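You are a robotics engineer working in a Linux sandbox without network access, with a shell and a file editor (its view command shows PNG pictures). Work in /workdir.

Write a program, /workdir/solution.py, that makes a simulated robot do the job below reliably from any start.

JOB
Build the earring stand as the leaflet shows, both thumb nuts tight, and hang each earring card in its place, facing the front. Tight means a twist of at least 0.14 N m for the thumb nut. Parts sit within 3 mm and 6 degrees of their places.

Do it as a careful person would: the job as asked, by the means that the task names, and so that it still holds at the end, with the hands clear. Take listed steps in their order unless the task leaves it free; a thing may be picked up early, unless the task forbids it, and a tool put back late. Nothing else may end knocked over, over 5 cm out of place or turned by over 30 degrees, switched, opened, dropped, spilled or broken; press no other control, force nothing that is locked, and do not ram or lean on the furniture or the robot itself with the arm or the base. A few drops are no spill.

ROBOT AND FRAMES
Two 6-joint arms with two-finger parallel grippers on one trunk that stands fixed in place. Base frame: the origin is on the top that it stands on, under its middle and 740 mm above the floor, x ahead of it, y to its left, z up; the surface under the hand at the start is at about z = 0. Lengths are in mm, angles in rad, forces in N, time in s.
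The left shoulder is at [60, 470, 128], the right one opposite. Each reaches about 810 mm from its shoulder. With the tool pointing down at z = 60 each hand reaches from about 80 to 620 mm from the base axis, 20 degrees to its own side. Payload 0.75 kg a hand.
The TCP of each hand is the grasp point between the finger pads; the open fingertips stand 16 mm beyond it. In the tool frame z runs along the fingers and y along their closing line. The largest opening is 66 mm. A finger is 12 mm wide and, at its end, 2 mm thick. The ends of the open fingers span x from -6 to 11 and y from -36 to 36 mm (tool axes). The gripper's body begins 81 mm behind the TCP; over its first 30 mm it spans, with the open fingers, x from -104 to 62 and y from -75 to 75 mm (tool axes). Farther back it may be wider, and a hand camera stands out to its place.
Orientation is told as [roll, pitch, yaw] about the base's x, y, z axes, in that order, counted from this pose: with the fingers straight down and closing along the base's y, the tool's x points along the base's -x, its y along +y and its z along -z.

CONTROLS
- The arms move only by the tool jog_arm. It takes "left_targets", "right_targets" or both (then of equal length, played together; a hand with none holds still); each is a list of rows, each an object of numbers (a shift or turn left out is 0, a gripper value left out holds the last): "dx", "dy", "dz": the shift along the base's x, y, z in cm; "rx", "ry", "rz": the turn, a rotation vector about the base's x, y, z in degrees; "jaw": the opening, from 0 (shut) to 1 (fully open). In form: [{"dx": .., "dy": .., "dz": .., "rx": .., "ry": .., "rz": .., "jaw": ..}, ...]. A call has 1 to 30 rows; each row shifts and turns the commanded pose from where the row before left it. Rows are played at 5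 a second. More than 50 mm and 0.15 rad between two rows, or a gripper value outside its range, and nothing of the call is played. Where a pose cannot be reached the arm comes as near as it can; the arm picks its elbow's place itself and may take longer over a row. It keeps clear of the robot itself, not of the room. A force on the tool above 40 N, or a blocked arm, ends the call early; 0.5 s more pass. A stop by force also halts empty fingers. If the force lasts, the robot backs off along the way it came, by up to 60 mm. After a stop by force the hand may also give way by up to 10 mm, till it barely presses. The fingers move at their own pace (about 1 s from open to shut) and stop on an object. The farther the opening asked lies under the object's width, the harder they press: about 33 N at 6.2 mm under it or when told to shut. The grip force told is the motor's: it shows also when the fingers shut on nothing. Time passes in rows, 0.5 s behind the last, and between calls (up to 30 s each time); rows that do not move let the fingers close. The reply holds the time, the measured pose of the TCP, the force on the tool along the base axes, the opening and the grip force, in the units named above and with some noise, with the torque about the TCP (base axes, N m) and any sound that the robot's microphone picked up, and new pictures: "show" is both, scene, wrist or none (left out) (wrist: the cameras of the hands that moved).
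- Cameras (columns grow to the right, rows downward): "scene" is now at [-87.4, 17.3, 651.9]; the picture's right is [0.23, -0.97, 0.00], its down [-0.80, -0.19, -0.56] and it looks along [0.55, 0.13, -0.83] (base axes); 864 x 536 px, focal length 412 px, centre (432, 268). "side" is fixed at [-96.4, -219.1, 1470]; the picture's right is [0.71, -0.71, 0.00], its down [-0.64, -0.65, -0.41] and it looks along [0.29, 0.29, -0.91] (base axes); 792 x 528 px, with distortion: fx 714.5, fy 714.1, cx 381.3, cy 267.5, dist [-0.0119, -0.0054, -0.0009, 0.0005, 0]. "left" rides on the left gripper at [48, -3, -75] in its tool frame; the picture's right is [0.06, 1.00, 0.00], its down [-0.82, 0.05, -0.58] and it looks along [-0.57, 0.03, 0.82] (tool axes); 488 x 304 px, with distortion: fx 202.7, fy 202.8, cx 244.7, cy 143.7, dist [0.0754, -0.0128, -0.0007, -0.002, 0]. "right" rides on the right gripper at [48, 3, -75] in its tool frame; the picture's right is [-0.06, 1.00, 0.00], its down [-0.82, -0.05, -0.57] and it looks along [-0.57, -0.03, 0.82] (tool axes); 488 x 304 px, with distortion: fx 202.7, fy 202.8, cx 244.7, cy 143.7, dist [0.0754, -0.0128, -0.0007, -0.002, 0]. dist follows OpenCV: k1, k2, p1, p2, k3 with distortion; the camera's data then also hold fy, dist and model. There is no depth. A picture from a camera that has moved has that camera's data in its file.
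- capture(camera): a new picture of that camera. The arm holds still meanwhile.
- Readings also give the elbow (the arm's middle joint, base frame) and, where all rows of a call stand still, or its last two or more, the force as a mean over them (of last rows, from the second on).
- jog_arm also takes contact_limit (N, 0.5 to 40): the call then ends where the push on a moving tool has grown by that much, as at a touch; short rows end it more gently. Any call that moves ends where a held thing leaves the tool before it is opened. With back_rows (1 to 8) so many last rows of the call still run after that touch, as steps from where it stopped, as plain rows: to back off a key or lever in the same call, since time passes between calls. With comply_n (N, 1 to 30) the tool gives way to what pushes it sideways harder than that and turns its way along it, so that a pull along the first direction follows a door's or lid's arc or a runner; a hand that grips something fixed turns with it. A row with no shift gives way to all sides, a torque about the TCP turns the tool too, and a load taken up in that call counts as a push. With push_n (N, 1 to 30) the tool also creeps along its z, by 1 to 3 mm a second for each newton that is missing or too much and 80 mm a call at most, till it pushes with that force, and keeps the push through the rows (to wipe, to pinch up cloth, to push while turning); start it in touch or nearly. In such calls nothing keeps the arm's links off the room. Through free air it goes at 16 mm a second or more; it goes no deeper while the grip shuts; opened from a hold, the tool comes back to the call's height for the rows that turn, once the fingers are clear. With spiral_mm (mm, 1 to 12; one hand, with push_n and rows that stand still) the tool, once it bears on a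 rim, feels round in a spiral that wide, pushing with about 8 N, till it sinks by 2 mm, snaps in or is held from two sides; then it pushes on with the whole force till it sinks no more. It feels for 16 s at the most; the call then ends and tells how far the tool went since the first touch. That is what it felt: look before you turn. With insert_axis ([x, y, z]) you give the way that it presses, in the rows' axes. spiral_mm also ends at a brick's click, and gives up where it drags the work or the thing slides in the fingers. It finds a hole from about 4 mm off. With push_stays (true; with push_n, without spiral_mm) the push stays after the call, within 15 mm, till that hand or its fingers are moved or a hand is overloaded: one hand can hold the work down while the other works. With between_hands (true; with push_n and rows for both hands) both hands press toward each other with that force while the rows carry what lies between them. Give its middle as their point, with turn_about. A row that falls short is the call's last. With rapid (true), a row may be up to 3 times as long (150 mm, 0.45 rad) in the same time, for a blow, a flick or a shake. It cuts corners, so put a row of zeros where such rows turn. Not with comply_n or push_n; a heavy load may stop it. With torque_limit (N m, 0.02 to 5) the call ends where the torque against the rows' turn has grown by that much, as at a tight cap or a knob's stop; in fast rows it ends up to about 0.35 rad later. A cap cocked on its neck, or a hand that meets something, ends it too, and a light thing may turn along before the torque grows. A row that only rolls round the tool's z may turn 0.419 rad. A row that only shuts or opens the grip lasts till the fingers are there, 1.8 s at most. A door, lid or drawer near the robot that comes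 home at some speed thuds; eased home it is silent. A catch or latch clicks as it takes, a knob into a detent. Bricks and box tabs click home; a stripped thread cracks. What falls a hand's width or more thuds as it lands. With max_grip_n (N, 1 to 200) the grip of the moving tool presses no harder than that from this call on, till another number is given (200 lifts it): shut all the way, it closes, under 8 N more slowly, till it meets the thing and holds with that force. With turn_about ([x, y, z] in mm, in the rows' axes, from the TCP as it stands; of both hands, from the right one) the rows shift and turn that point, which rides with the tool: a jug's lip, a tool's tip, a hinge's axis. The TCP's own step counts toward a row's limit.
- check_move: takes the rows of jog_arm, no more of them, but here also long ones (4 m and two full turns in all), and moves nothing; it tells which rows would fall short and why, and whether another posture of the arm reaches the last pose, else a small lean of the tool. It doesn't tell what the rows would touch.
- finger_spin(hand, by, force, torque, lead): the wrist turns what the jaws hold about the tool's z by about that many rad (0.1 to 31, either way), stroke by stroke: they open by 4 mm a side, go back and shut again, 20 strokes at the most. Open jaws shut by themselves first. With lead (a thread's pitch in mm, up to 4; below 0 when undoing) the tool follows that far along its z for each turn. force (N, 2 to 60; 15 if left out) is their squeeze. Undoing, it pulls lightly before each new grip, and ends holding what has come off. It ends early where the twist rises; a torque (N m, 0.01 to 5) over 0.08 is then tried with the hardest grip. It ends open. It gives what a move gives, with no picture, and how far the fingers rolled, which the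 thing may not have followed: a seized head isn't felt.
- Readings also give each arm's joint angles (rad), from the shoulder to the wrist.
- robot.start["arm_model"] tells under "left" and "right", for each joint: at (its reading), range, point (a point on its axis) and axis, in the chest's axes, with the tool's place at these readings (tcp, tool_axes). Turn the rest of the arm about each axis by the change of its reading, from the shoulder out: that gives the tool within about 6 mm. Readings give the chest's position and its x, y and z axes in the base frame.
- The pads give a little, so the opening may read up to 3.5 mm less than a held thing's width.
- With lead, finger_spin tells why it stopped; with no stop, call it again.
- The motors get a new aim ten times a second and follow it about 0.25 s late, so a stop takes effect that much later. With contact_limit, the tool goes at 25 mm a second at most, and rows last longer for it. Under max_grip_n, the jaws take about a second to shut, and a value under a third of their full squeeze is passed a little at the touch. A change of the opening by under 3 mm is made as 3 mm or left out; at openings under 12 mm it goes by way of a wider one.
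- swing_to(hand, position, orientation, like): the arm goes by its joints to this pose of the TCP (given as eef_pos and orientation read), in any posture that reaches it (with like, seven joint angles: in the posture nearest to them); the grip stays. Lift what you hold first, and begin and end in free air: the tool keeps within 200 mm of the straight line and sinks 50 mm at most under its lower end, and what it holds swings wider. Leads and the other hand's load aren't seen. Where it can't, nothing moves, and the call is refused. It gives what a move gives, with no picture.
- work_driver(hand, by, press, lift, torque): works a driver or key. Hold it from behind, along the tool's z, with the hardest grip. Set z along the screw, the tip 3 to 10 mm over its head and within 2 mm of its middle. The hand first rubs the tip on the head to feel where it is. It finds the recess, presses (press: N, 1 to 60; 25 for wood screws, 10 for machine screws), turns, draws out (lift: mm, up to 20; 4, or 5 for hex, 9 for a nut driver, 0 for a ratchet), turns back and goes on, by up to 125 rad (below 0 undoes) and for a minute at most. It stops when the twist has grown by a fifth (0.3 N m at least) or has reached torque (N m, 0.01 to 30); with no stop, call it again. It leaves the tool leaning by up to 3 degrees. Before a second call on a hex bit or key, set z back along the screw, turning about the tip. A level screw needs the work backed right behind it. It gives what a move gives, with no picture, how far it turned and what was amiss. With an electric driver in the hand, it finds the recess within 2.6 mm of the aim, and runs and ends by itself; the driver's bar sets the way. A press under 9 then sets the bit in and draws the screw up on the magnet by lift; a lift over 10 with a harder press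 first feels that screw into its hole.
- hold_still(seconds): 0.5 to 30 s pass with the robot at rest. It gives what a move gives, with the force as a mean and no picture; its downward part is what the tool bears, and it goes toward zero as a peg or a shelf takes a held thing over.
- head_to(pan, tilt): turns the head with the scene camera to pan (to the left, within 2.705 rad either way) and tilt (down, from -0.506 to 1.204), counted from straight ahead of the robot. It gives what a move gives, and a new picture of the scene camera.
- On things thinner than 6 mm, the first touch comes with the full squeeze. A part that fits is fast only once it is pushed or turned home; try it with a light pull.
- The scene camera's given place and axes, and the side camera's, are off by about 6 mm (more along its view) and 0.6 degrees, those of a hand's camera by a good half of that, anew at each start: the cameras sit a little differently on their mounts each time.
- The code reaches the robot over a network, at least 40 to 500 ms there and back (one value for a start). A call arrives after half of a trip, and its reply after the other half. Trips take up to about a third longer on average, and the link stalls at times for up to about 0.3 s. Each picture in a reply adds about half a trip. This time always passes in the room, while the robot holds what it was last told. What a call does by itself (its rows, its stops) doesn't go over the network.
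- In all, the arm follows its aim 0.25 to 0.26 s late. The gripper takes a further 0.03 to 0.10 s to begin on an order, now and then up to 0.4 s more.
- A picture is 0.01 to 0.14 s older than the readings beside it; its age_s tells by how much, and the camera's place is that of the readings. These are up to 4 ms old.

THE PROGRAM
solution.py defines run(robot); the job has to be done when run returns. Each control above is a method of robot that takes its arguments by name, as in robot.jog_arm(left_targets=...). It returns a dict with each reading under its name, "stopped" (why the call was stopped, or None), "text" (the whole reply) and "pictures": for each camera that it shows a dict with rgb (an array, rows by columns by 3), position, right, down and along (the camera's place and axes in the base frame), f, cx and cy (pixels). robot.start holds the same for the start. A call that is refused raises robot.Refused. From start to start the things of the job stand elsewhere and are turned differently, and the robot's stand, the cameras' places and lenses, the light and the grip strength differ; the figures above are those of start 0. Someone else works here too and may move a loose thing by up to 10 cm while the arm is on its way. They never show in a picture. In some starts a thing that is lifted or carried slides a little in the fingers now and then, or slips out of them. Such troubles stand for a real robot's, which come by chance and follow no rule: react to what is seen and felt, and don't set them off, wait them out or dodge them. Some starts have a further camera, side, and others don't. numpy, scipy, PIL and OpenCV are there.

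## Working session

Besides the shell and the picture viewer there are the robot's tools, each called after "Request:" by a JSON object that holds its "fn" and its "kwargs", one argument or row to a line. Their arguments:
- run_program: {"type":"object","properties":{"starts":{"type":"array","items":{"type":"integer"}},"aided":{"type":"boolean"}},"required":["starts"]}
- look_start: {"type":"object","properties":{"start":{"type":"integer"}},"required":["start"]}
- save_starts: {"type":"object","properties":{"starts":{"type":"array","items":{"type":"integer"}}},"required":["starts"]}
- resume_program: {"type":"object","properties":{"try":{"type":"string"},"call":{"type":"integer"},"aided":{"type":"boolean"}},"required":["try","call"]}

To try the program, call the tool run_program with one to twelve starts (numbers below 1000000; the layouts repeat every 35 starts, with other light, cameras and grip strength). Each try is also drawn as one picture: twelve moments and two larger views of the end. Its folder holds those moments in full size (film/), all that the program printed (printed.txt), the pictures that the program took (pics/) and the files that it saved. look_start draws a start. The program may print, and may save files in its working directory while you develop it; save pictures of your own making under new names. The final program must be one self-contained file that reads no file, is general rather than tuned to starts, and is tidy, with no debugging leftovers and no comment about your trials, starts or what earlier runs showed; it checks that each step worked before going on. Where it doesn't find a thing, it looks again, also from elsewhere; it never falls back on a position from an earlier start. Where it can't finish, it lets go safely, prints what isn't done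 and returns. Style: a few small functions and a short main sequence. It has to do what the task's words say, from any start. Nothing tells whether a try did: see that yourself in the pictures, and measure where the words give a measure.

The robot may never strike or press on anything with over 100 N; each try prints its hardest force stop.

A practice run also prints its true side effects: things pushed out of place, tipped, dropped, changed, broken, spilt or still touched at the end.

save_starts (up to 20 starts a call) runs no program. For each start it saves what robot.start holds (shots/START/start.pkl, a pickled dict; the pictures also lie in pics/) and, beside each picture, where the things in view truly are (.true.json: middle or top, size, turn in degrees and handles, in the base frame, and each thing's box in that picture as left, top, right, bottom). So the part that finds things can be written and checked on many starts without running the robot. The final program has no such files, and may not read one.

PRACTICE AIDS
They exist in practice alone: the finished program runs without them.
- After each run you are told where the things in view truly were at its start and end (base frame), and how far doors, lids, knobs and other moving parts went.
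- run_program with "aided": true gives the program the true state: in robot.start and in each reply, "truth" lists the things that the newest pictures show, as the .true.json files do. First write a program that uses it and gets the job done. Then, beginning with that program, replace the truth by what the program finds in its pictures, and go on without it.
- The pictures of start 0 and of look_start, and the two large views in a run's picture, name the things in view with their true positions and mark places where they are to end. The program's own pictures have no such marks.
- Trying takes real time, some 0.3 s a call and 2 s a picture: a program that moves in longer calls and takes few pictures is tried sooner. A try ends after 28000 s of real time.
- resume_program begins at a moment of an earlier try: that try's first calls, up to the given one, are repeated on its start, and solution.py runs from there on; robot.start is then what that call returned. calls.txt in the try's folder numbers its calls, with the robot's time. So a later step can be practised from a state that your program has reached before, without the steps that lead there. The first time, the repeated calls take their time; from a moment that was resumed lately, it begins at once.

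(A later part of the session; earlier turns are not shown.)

```bash
cd /workdir; ls; wc -l src/*.py
```

```text
__pycache__
basefits.pkl
batch.py
cal0.py
cal1.py
cal2.py
cal3.py
cal4.py
cal5.py
cal6.py
dev.py
devcell.py
devrun.py
drops.py
dropset.py
dropview.py
exlib.py
exp.py
exp_tilt.py
found.pkl
fr1.py
fr2.py
fr3.py
fr4.py
fr5.py
fr6.py
gather.py
geo.py
lay.py
layouts.pkl
lg.py
mont.py
nutset.py
obs0.pkl
ov.py
pics
rackfit.pkl
runs
shots
simlay.py
slides.py
sol.sh
solution.py
src
src_032
start0
sub.py
t1.py
t10.py
t11.py
t12.py
t13.py
t14.py
t15.py
t16.py
t17.py
t18.py
t19.py
t2.py
t20.py
t21.py
t22.py
t3.py
t30.py
t31.py
t4.py
t5.py
t6.py
t7.py
t8.py
t9.py
tilts.py
v
zoom.py
  118 src/a_geom.py
   94 src/b_parts.py
  185 src/c_view.py
   71 src/c_wsearch.py
  171 src/d_arm.py
   77 src/e_world.py
  212 src/f_cell.py
   76 src/g_survey.py
   44 src/h_sides.py
  117 src/i_nuts.py
   73 src/j_bars.py
   75 src/k_tray.py
   71 src/l_cards.py
   84 src/m_main.py
   91 src/n_search.py
 1559 total
```

```bash
cd /workdir; cat src/a_geom.py src/b_parts.py
```

```text
from functools import cached_property, lru_cache

import cv2
import numpy as np
from numpy.linalg import inv, norm
from scipy.spatial.transform import Rotation


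# ---------------------------------------------------------------- poses (4x4, mm)

def pose(at=(0, 0, 0), rpy=(0, 0, 0)):
    m = np.eye(4)
    m[:3, :3] = Rotation.from_euler("xyz", rpy, degrees=True).as_matrix()
    m[:3, 3] = at
    return m


def from_vec(v):
    m = np.eye(4)
    m[:3, :3] = Rotation.from_rotvec(v[3:]).as_matrix()
    m[:3, 3] = v[:3]
    return m


def to_vec(m):
    return np.r_[m[:3, 3], Rotation.from_matrix(m[:3, :3]).as_rotvec()]


def place(m, points):
    return np.asarray(points, float) @ m[:3, :3].T + m[:3, 3]


def adjoint(m):
    """Carries a small motion (shift, turn) from the frame m into its parent frame."""
    r = m[:3, :3]
    return np.block([[r, np.cross(m[:3, 3], r.T).T], [np.zeros((3, 3)), r]])


def spread(mm, deg):
    """Covariance of a small motion with these standard deviations."""
    return np.diag(np.r_[np.broadcast_to(mm, 3), np.radians(np.broadcast_to(deg, 3))] ** 2)


def moved(cov, m):
    return adjoint(m) @ cov @ adjoint(m).T


def unit(v):
    return v / np.maximum(norm(v, axis=-1, keepdims=True), 1e-9)


# ---------------------------------------------------------------- shapes

class Shape:
    """Flat faces (corners, normal, colour) and edges (two ends, the normals of both sides)."""

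    def __init__(self, faces=(), edges=()):
        self.faces, self.edges = list(faces), list(edges)

    def __add__(self, other):
        return Shape(self.faces + other.faces, self.edges + other.edges)

    def at(self, m):
        r = m[:3, :3]
        return Shape([(place(m, p), r @ n, c) for p, n, c in self.faces],
                     [np.r_[place(m, e[:2]), e[2:] @ r.T] for e in self.edges])

    @cached_property
    def points(self):
        """Points on the surface, about 4 mm apart."""
        lines = []
        for p, _, _ in self.faces:
            lines += list(np.linspace(p[:2], p[:1:-1], int(norm(p[2] - p[1]) / 4) + 2) if len(p) == 4
                          else zip(p, np.roll(p, -1, 0)))
        points = np.concatenate([np.linspace(a, b, int(norm(b - a) / 4) + 2) for a, b in lines])
        return points[np.unique(np.round(points / 1.5), axis=0, return_index=True)[1]]


def loft(lower, upper, colour):
    """The solid between two flat outlines with matching corners."""
    a, b = np.array(lower, float), np.array(upper, float)
    up = unit(np.cross(a, np.roll(a, -1, 0)).sum(0))
    if up @ (b - a).sum(0) < 0:
        a, b, up = a[::-1], b[::-1], -up
    a2, b2 = np.roll(a, -1, 0), np.roll(b, -1, 0)
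    out = unit(np.cross(b2 - a, b - a2))
    faces, edges = [(a, -up, colour), (b, up, colour)], []
    for i, n in enumerate(out):
        faces.append((np.array([a[i], a2[i], b2[i], b[i]]), n, colour))
        edges += [np.array([a[i], a2[i], n, -up]), np.array([b[i], b2[i], n, up]),
                  np.array([a[i], b[i], n, out[i - 1]])]
    return Shape(faces, edges)


def plate(outline, axis, lo, hi, colour):
    return loft(np.insert(np.array(outline, float), axis, lo, 1),
                np.insert(np.array(outline, float), axis, hi, 1), colour)


def rectangle(x0, x1, y0, y1):
    return [(x0, y0), (x1, y0), (x1, y1), (x0, y1)]


def circle(x, y, r, n=16):
    t = np.arange(n) * 2 * np.pi / n
    return np.c_[x + r * np.cos(t), y + r * np.sin(t)]


def box(x0, x1, y0, y1, z0, z1, colour):
    return plate(rectangle(x0, x1, y0, y1), 2, z0, z1, colour)


def patch(outline, z, colour):
    """A hole or mark in a level face."""
    p, up = np.insert(np.array(outline, float), 2, z + 0.05, 1), np.array([0, 0, 1.])
    return Shape([(p, up, colour)], [np.array([a, b, up, 0 * up]) for a, b in zip(p, np.roll(p, -1, 0))])


# ---------------------------------------------------------------- the parts (mm)
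# Stand frame: x to the right and y to the back as seen from the front, z up from the table.

NEAR = 12
TABLE, WALNUT, BIRCH, STEEL = (200, 170, 110), (100, 72, 62), (200, 165, 105), (150, 150, 150)
HOLE, RUBBER, MASK, BRASS = (30, 22, 18), (35, 35, 35), (4, 4, 4), (200, 160, 50)
SHADE, PAPER, MIRROR = (90, 68, 40), (235, 235, 235), (190, 155, 80)
CARD_COLOURS = {"black": ((35, 35, 40), (60, 75, 150), (125, 120, 110)),  # the card, its stones and its leaves
                "cream": ((200, 195, 165), (75, 115, 60), (135, 105, 40)),
                "teal": ((20, 135, 140), (210, 120, 60), (150, 85, 50)),
                "pink": ((215, 130, 165), (215, 200, 160), (145, 110, 40))}
TOP, SIDE_X, STUD_Y, STUD_TOP, FOOT = 16, 85, -72, 33, 8
NOTCHES = [(-24, 62), (14, 90), (52, 118), (78, 146)]  # (y, height) on a side: three rails, the sign


def notch(at, level, half, depth, chamfer):
    c = np.sign(depth) * chamfer
    return [(at - half - chamfer, level), (at - half, level + c), (at - half, level + depth),
            (at + half, level + depth), (at + half, level + c), (at + half + chamfer, level)]


def base_shape():
    shape = box(-104, 104, -90, 90, 0, TOP, WALNUT)
    for x in (-SIDE_X, SIDE_X):
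        shape += patch(rectangle(x - 3.45, x + 3.45, 23.5, 64.5), TOP, HOLE)
        shape += plate(circle(x, STUD_Y, 2.55), 2, TOP, STUD_TOP, STEEL)
    return shape


def side_shape():
    outline = [(-56, 0)]
    for y, z in NOTCHES:
        outline += [(y - 12 if z < 140 else 68, z), *notch(y, z, 1.87, -8, 0.8), (min(y + 12, 87), z)]
    outline += [(87, 0), (64, 0), (64, -10), (24, -10), (24, 0)]
    return (plate(outline, 0, -3, 3, BIRCH) + box(-11, 11, -83, -50, 0, FOOT, BIRCH)
            + patch(circle(0, STUD_Y, 3), FOOT, HOLE))


def bar_shape(height, colour):
    outline = [(-98, 0), *notch(-SIDE_X, 0, 3.5, 6, 2.3), *notch(SIDE_X, 0, 3.5, 6, 2.3), (98, 0)]
    return plate(outline + [(98, height), (-98, height)], 1, -1.5, 1.5, colour)


def rack_shape():
    shape = box(-56, 128, -108, 92, 0, 16, BIRCH)
    for y in (-66, 50):
        for x0, x1 in ((26, 34), (38, 60), (64, 86), (90, 112), (116, 124)):
            shape += box(x0, x1, y - 4, y + 4, 16, 29.5, BIRCH)
    return shape


def card_shape(colour):
    """The origin is under the middle of the hook, where the rail's top comes."""
    outline = [(-3.95, -48.4), (-2.35, -48.4), (-2.35, 0), (2.35, 0), (2.35, -6), (4.2, -10), (5.2, -9.5),
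               (3.95, -6), (3.95, 1.6), (-3.95, 1.6)]
    paper, stone, leaf = CARD_COLOURS[colour]
    earrings = Shape()
    for x in (-8.3, 8.3):
        earrings += patch(circle(x, -9.8, 4.4, 8), 5.2, stone)
        earrings += patch([(x, -14.5), (x - 4.3, -18), (x - 4.3, -24), (x, -31), (x + 4.3, -24), (x + 4.3, -18)], 5, leaf)
    return plate(outline, 0, -18, 18, paper) + earrings.at(pose(rpy=(90, 0, 0)))


def tray_shape():
    shape = box(-78, 78, -80, 80, 0, 18, BIRCH)
    for y in (-56, 0, 56):
        shape += patch(rectangle(-78, 78, y - 2.4, y + 2.4), 18, SHADE)
    return shape


@lru_cache(64)
def fingers(width, colour=MASK):
    """Both fingers in the tool frame: all of them as a mask, or their tapered ends to be fitted."""
    rings = [(-0.9, 9.1, 0.07, 1.3, 15.3), (-17.4, 18.7, 4.7, 22.4, -32), (-26, 27, 7, 28, -56), (-22, 22, 5, 28, -80)]
    shape = Shape()
    for sign in (-1, 1):
        ends = [[(x, sign * (y + width / 2), r[4]) for x, y in rectangle(*r[:4])] for r in rings]
        for lower, upper in zip(ends, ends[1:] if colour == MASK else ends[1:2]):
            shape += loft(lower, upper, colour)
    shape.edges = [e for e in shape.edges if e[:2, 2].max() > 0
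                   and not any(p[0] > 15 and abs(p[1]) < width / 2 + 10 for p in e[:2])]
    return shape


PALM = (box(-40, 40, -75, 75, -90, -81, MASK) + box(-104, -40, -38, 38, -90, -81, MASK)
        + box(30, 66, -24, 24, -70, -60, MASK))
BASE, SIDE, RACK = base_shape(), side_shape(), rack_shape()
TRAY, CARDS = tray_shape(), {colour: card_shape(colour) for colour in CARD_COLOURS}
NUT_FAR = plate(circle(0, 0, 10.5, 24), 2, 3.5, 12, BRASS) + patch(circle(0, 0, 2.75), 12, HOLE)
NUT = Shape(plate(circle(0, 0, 11, 24), 2, 4, 12.8, MIRROR).faces) + patch(circle(0, 0, 10.9, 24), 13, MIRROR)
LEAFLET = box(-205, 205, 0, 1.5, 0, 310, PAPER).at(pose(rpy=(-33, 0, 0)))
RAIL, SIGN = bar_shape(20, BIRCH), bar_shape(46, WALNUT)
```

```bash
cd /workdir; cat src/c_view.py src/c_wsearch.py
```

```text
# ---------------------------------------------------------------- pictures

class View:
    """A picture without lens distortion, in which shapes can be drawn and fitted."""

    def __init__(self, picture):
        self.focal = np.array([picture["f"], picture.get("fy", picture["f"])])
        self.centre = np.array([picture["cx"], picture["cy"]])
        k = np.diag([*self.focal, 1.])
        k[:2, 2] = self.centre
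        self.size = np.array(picture["rgb"].shape[1::-1])
        maps = cv2.initUndistortRectifyMap(k, np.array(picture.get("dist", np.zeros(5)), float), None, k,
                                           tuple(self.size), cv2.CV_32FC1)
        self.rgb = cv2.remap(picture["rgb"], *maps, cv2.INTER_CUBIC, borderMode=cv2.BORDER_REPLICATE)
        self.valid = ((maps[0] > 2) & (maps[0] < self.size[0] - 3) & (maps[1] > 2) & (maps[1] < self.size[1] - 3))
        self.light = self.rgb.astype(np.float32) + 18
        u, _, v = np.linalg.svd(np.c_[picture["right"], picture["down"], picture["along"]])
        self.pose = np.eye(4)
        self.pose[:3, :3], self.pose[:3, 3] = u @ v, picture["position"]

    def pixels(self, points):
        return points[..., :2] / np.maximum(points[..., 2:], 1e-3) * self.focal + self.centre

    def rays(self, uv):
        xy = (np.asarray(uv, float) - self.centre) / self.focal
        return np.concatenate([xy, np.ones_like(xy[..., :1])], -1)

    def sample(self, image, uv):
        uv = uv.astype(np.float32)
        return cv2.remap(image, uv[..., 0], uv[..., 1], cv2.INTER_LINEAR, borderMode=cv2.BORDER_REPLICATE)

    def lookup(self, image, uv):
        u, v = np.moveaxis(np.clip(np.rint(uv), 0, self.size - 1).astype(int), -1, 0)
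        return image[v, u]

    def draw(self, bodies):
        """For (shape, pose in the camera frame) pairs: the face seen in each pixel, and for each
        face its body, its plane (dotted with a ray it gives 1 / depth) and its expected log colour."""
        w, h = self.size
        face, near = np.zeros((h, w), int), np.zeros((h, w), np.float32)
        body, planes, colours = [-1], [np.zeros(3)], [TABLE]
        xs, ys = (np.arange(w) - self.centre[0]) / self.focal[0], (np.arange(h) - self.centre[1]) / self.focal[1]
        for k, (shape, m) in enumerate(bodies):
            for corners, normal, colour in shape.faces:
                n = m[:3, :3] @ normal
                corners = place(m, corners)
                offset = n @ corners[0]
                if offset > -1e-3 or corners[:, 2].max() < NEAR:
                    continue
                uv = self.pixels(clip_near(corners))
                (x0, y0), (x1, y1) = np.clip([uv.min(0), uv.max(0) + 2], 0, self.size).astype(int)
                if x1 <= x0 or y1 <= y0:
                    continue
                inside = np.zeros((y1 - y0, x1 - x0), np.uint8)
                cv2.fillPoly(inside, [np.rint((uv - (x0, y0)) * 16).astype(np.int32)], 1, shift=4)
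                plane = n / offset
                here = plane[0] * xs[x0:x1] + plane[1] * ys[y0:y1, None] + plane[2]
                here = np.minimum(here, 1 / max(corners[:, 2].min(), NEAR))
                front = (inside > 0) & (here > near[y0:y1, x0:x1])
                near[y0:y1, x0:x1][front], face[y0:y1, x0:x1][front] = here[front], len(body)
                body.append(k)
                planes.append(plane)
                colours.append(np.array(colour) * (0.62 + 0.38 * (self.pose[2, :3] @ n)))
        return face, np.array(body), np.array(planes), np.log(np.array(colours) + 18)

    def edge_points(self, shape, m, drawing, step=5.):
        """Points on the shape's visible edges, with their direction in the picture and expected contrast."""
        face, body, planes, colours = drawing
        e = np.array(shape.edges)
        eye = inv(m)[:3, 3] - e[:, 0]
        front = np.einsum("eij,ej->ei", e[:, 2:], eye) > 0
        crease = (e[:, 2] * e[:, 3]).sum(1) < 0.87
        e = e[front.any(1) & (crease | ~front.all(1))]
        count = np.ceil(norm(e[:, 1] - e[:, 0], axis=1) / 0.5).astype(int)
        which = np.repeat(np.arange(len(e)), count)
        share = np.concatenate([(np.arange(n) + 0.5) / n for n in count])[:, None]
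        along = e[which, 1] - e[which, 0]
        points = e[which, 0] + share * along
        q = place(m, points)
        uv = self.pixels(q)
        run = self.pixels(place(m, points + along / count[which, None])) - uv
        seen = (q[:, 2] > NEAR) & self.lookup(self.valid, uv)
        length = np.cumsum(norm(run, axis=1) * seen) // step
        keep = np.flatnonzero(seen & (np.diff(length, prepend=0) > 0))
        points, q, uv, tangent = points[keep], q[keep], uv[keep], unit(run[keep])
        normal = tangent[:, ::-1] * (-1, 1)
        sides = [self.lookup(face, uv + s * 1.6 * normal) for s in (-1, 1)]
        hidden = (planes[self.lookup(face, uv)] * q).sum(1) > 1.02
        hidden &= np.any([(planes[s] * q).sum(1) > 1.02 for s in sides], 0)
        alike = (norm(planes[sides[0]] - planes[sides[1]], axis=1) < 1e-6) & (
            colours[sides[0]] == colours[sides[1]]).all(1)
        masked = cv2.dilate((colours[:, 0] < np.log(MASK[0] + 18.5))[face].astype(np.uint8), np.ones((7, 7)))
        ok = ~hidden & ~alike & (self.lookup(masked, uv) == 0)
        return points[ok], normal[ok], (colours[sides[1]] - colours[sides[0]])[ok]

    def edge_strength(self, uv, normal, contrast, reach):
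        """Across each point, in half pixels: how strongly the picture steps as expected (0 to 1)."""
        across = np.arange(-2 * reach - 1, 2 * reach + 2)[None, :, None] / 2 * normal[:, None]
        tangent = normal[:, None, ::-1] * (1, -1)
        strip = np.mean([self.sample(self.light, uv[:, None] + across + t * tangent) for t in range(-2, 3)], 0)
        step, rise = np.log(strip[:, 2:] / strip[:, :-2]), norm(strip[:, 2:] - strip[:, :-2], axis=2)
        size = norm(step, axis=2)
        agree = np.einsum("nkc,nc->nk", step, unit(contrast)) / np.maximum(size, 1e-6)
        trust = np.where(agree > -0.2, 1, 1 - np.clip(norm(contrast, axis=1, keepdims=True) / 0.5 - 0.3, 0, 0.8))
        left, mid, right = rise[:, :-2], rise[:, 1:-1], rise[:, 2:]
        peak = np.pad((mid >= left) & (mid > right), ((0, 0), (1, 1)))
        fine = np.pad(0.5 * (left - right) / np.minimum(left - 2 * mid + right, -1e-6), ((0, 0), (1, 1)))
        strength = peak * trust * (trust * size) ** 2 / ((trust * size) ** 2 + 0.07 ** 2)
        return strength, (np.arange(size.shape[1]) + np.clip(fine, -1, 1)) / 2 - reach

    def slopes(self, m, points, normal):
        """Pixels that each point moves across its edge for a small motion of its body."""
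        q = place(m, points)
        g = normal * self.focal / q[:, 2:]
        g = np.c_[g, -(g * q[:, :2]).sum(1) / q[:, 2]] @ m[:3, :3]
        return np.c_[g, np.cross(points, g)]


def clip_near(corners):
    if corners[:, 2].min() >= NEAR:
        return corners
    out = []
    for a, b in zip(corners, np.roll(corners, -1, 0)):
        if a[2] >= NEAR:
            out.append(a)
        if (a[2] >= NEAR) != (b[2] >= NEAR):
            out.append(a + (b - a) * (NEAR - a[2]) / (b[2] - a[2]))
    return np.array(out)


def best_motion(strength, where, slopes, cov, offset, search):
    """The small motion that brings most points onto edges; with search, sought over the whole of cov."""
    reach = (strength.shape[1] - 1) / 4
    rows, weight = np.arange(len(slopes)), inv(cov)

    def polish(x, widths):
        for width in widths:
            fit = strength * np.exp(-0.5 * ((where - (slopes @ x)[:, None]) / width) ** 2)
            k = fit.argmax(1)
            w = fit[rows, k] / (fit[rows, k] + 0.2) * 0.6 / width ** 2
            information = slopes.T @ (slopes * w[:, None])
            x = np.linalg.solve(information + weight, slopes.T @ (w * where[rows, k]) - weight @ offset)
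        return fit[rows, k].sum() - (x + offset) @ weight @ (x + offset), x, information, fit[rows, k]

    starts = [np.zeros(6)]
    if search:
        rng, root, grid = np.random.default_rng(0), np.linalg.cholesky(cov), np.arange(strength.shape[1]) / 2
        tries = rng.normal(size=(3000, 6)) * 1.2
        for width, scatter in ((3., 0.4), (1.8, 0.15), (1.2, 0.)):
            kernel = np.exp(-0.5 * ((grid[:, None] - grid) / width) ** 2)
            soft = np.pad(np.tanh(strength @ kernel), ((0, 0), (1, 1))).astype(np.float32)
            soft[:, 1:-1] -= 0.5 * soft[:, 1:-1].mean(1, keepdims=True)
            k = np.clip(np.rint(((tries @ root.T - offset) @ slopes.T + reach) * 2) + 1, 0, soft.shape[1] - 1)
            best = tries[np.argsort((tries ** 2).sum(1) - soft[rows, k.astype(int)].sum(1))[:30]]
            tries = np.repeat(best, 60, 0) + rng.normal(size=(1800, 6)) * scatter
        starts += list(best[::2] @ root.T - offset)
    return max((polish(x, (2, 1.5, 1, 1, 0.8, 0.8)) for x in starts), key=lambda result: result[0])[1:]


class Fit:
    """Moves a shape from its guessed pose in the camera frame onto the edges in a view.
    cov is the doubt of the guess, in the shape's frame; others are bodies that may hide it."""

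    def __init__(self, view, shape, guess, cov, others=(), search=True):
        self.pose, self.cov, self.information = guess, cov, np.zeros((6, 6))
        self.count, self.share = 0, 0.
        for wide in (search, False, False):
            if wide or self.count == 0 or norm(slopes @ x) > 0.7 * np.sqrt(self.count):
                drawing = view.draw([(shape, self.pose), *others])
                points, normal, contrast = view.edge_points(shape, self.pose, drawing)
            self.count = len(points)
            if self.count < 8:
                self.share = 0.
                return
            slopes = view.slopes(self.pose, points, normal)
            doubt = np.sqrt(((slopes @ cov) * slopes).sum(1))
            reach = int(np.clip(3 * np.percentile(doubt, 90), 5, 45)) if wide else 5
            strength, where = view.edge_strength(view.pixels(place(self.pose, points)), normal, contrast, reach)
            x, self.information, match = best_motion(strength, where, slopes, cov,
                                                     to_vec(inv(guess) @ self.pose), wide)
            self.pose = self.pose @ from_vec(x)
        self.points, self.match, self.share = points, match, match.mean()
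        self.cov = inv(self.information + inv(cov))


def edge_maps(view, others):
    """How strongly the picture brightens near each pixel, for 16 directions; and the same for either sense."""
    level = cv2.GaussianBlur(np.log(view.light), (0, 0), 0.7)
    gx, gy = (cv2.Sobel(level, cv2.CV_32F, *order) / 4 for order in ((1, 0), (0, 1)))
    k = (gx ** 2 + gy ** 2).argmax(2)[..., None]
    gx, gy = (np.take_along_axis(g, k, 2)[..., 0] for g in (gx, gy))
    size = np.hypot(gx, gy) + 1e-6
    strength = size ** 2 / (size ** 2 + 0.12 ** 2) * view.valid * (view.draw(others)[0] == 0)
    maps = []
    for angle in np.arange(16) * np.pi / 8:
        facing = np.clip((gx * np.cos(angle) + gy * np.sin(angle)) / size, 0, 1) ** 8
        near = cv2.blur(cv2.dilate((strength * facing).astype(np.float32), np.ones((3, 3))), (3, 3))
        maps.append(np.pad(near - 0.8 * cv2.blur(near, (21, 21)), 1))
    maps = np.array(maps)
    return np.concatenate([maps, np.maximum(maps[:8], maps[8:])])


def candidates(view, maps, shape, centre, reach, turns):
    """Poses of a shape that stands within reach of the centre, by how well its edges match; the best first."""
    to_view = inv(view.pose)
    step = 2.4 * place(to_view, centre[:3, 3])[2] / view.focal[0]
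    shifts = np.stack(np.meshgrid(*[np.arange(-reach, reach + 1, step)] * 2, [0]), -1).reshape(-1, 3)
    in_view, found = (shifts @ to_view[:3, :3].T).astype(np.float32), []
    for turn in turns:
        m = to_view @ pose(centre[:3, 3], (0, 0, turn)) @ pose(-centre[:3, 3]) @ centre
        points, normal, contrast = view.edge_points(shape, m, view.draw([(shape, m)]), 2.)
        if len(points) < 8:
            continue
        some = np.linspace(0, len(points) - 1, min(len(points), 130)).astype(int)
        rise = contrast[some].mean(1)
        kind = np.rint(np.arctan2(*(normal[some] * np.where(rise < 0, -1, 1)[:, None]).T[::-1]) * 8 / np.pi).astype(int)
        kind = np.where(abs(rise) > 0.45, kind % 16, 16 + kind % 8)
        for fine in (-8, -4, 0, 4, 8) if len(turns) > 1 else (0,):
            m = pose(centre[:3, 3], (0, 0, turn + fine)) @ pose(-centre[:3, 3]) @ centre
            uv = view.pixels(place(to_view @ m, points[some]).astype(np.float32) + in_view[:, None])
            u, v = np.moveaxis(np.clip(uv + 1.5, 0, view.size + 1).astype(int), -1, 0)
            score = maps[kind, v, u].mean(1)
            found += [(score[k], pose(shifts[k]) @ m) for k in np.argsort(-score)[:40]]
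    best = []
    for _, m in sorted(found, key=lambda item: -item[0]):
        if all(norm(to_vec(inv(other) @ m) / (15, 15, 15, 1, 1, 0.3)) > 1 for other in best):
            best.append(m)
            if len(best) == 8:
                break
    return best


def likeness(view, shape, m, others):
    """How well the colours of a shape at this pose, and of the table round it, go with the picture's (-1 to 1)."""
    face, body, _, colours = view.draw([(shape, m), *others])
    own = (body[face] == 0).astype(np.uint8)
    area = (cv2.dilate(own, np.ones((7, 7))) > 0) & (body[face] <= 0) & view.valid
    if area.sum() < 20:
        return 0.
    expected, seen = colours[face[area]], np.log(view.light[area])
    expected, seen = expected - expected.mean(0), seen - seen.mean(0)
    return (expected * seen).sum() / max(norm(expected) * norm(seen), 1e-6)


def find(view, shape, centre, reach, others, least):
    """The pose of a shape that stands on the table within reach of the centre, or None."""
    best = None
    for m in candidates(view, edge_maps(view, others), shape, pose((*centre, 0)), reach, range(0, 360, 20))[:3]:
        cov = moved(spread(5, 0.6), inv(m) @ view.pose) + spread((3, 3, 0.1), (0.1, 0.1, 2))
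        fit = Fit(view, shape, inv(view.pose) @ m, cov, others)
        score = fit.share + likeness(view, shape, fit.pose, others)
        if score > least:
            least, best = score, view.pose @ fit.pose
    return best
```

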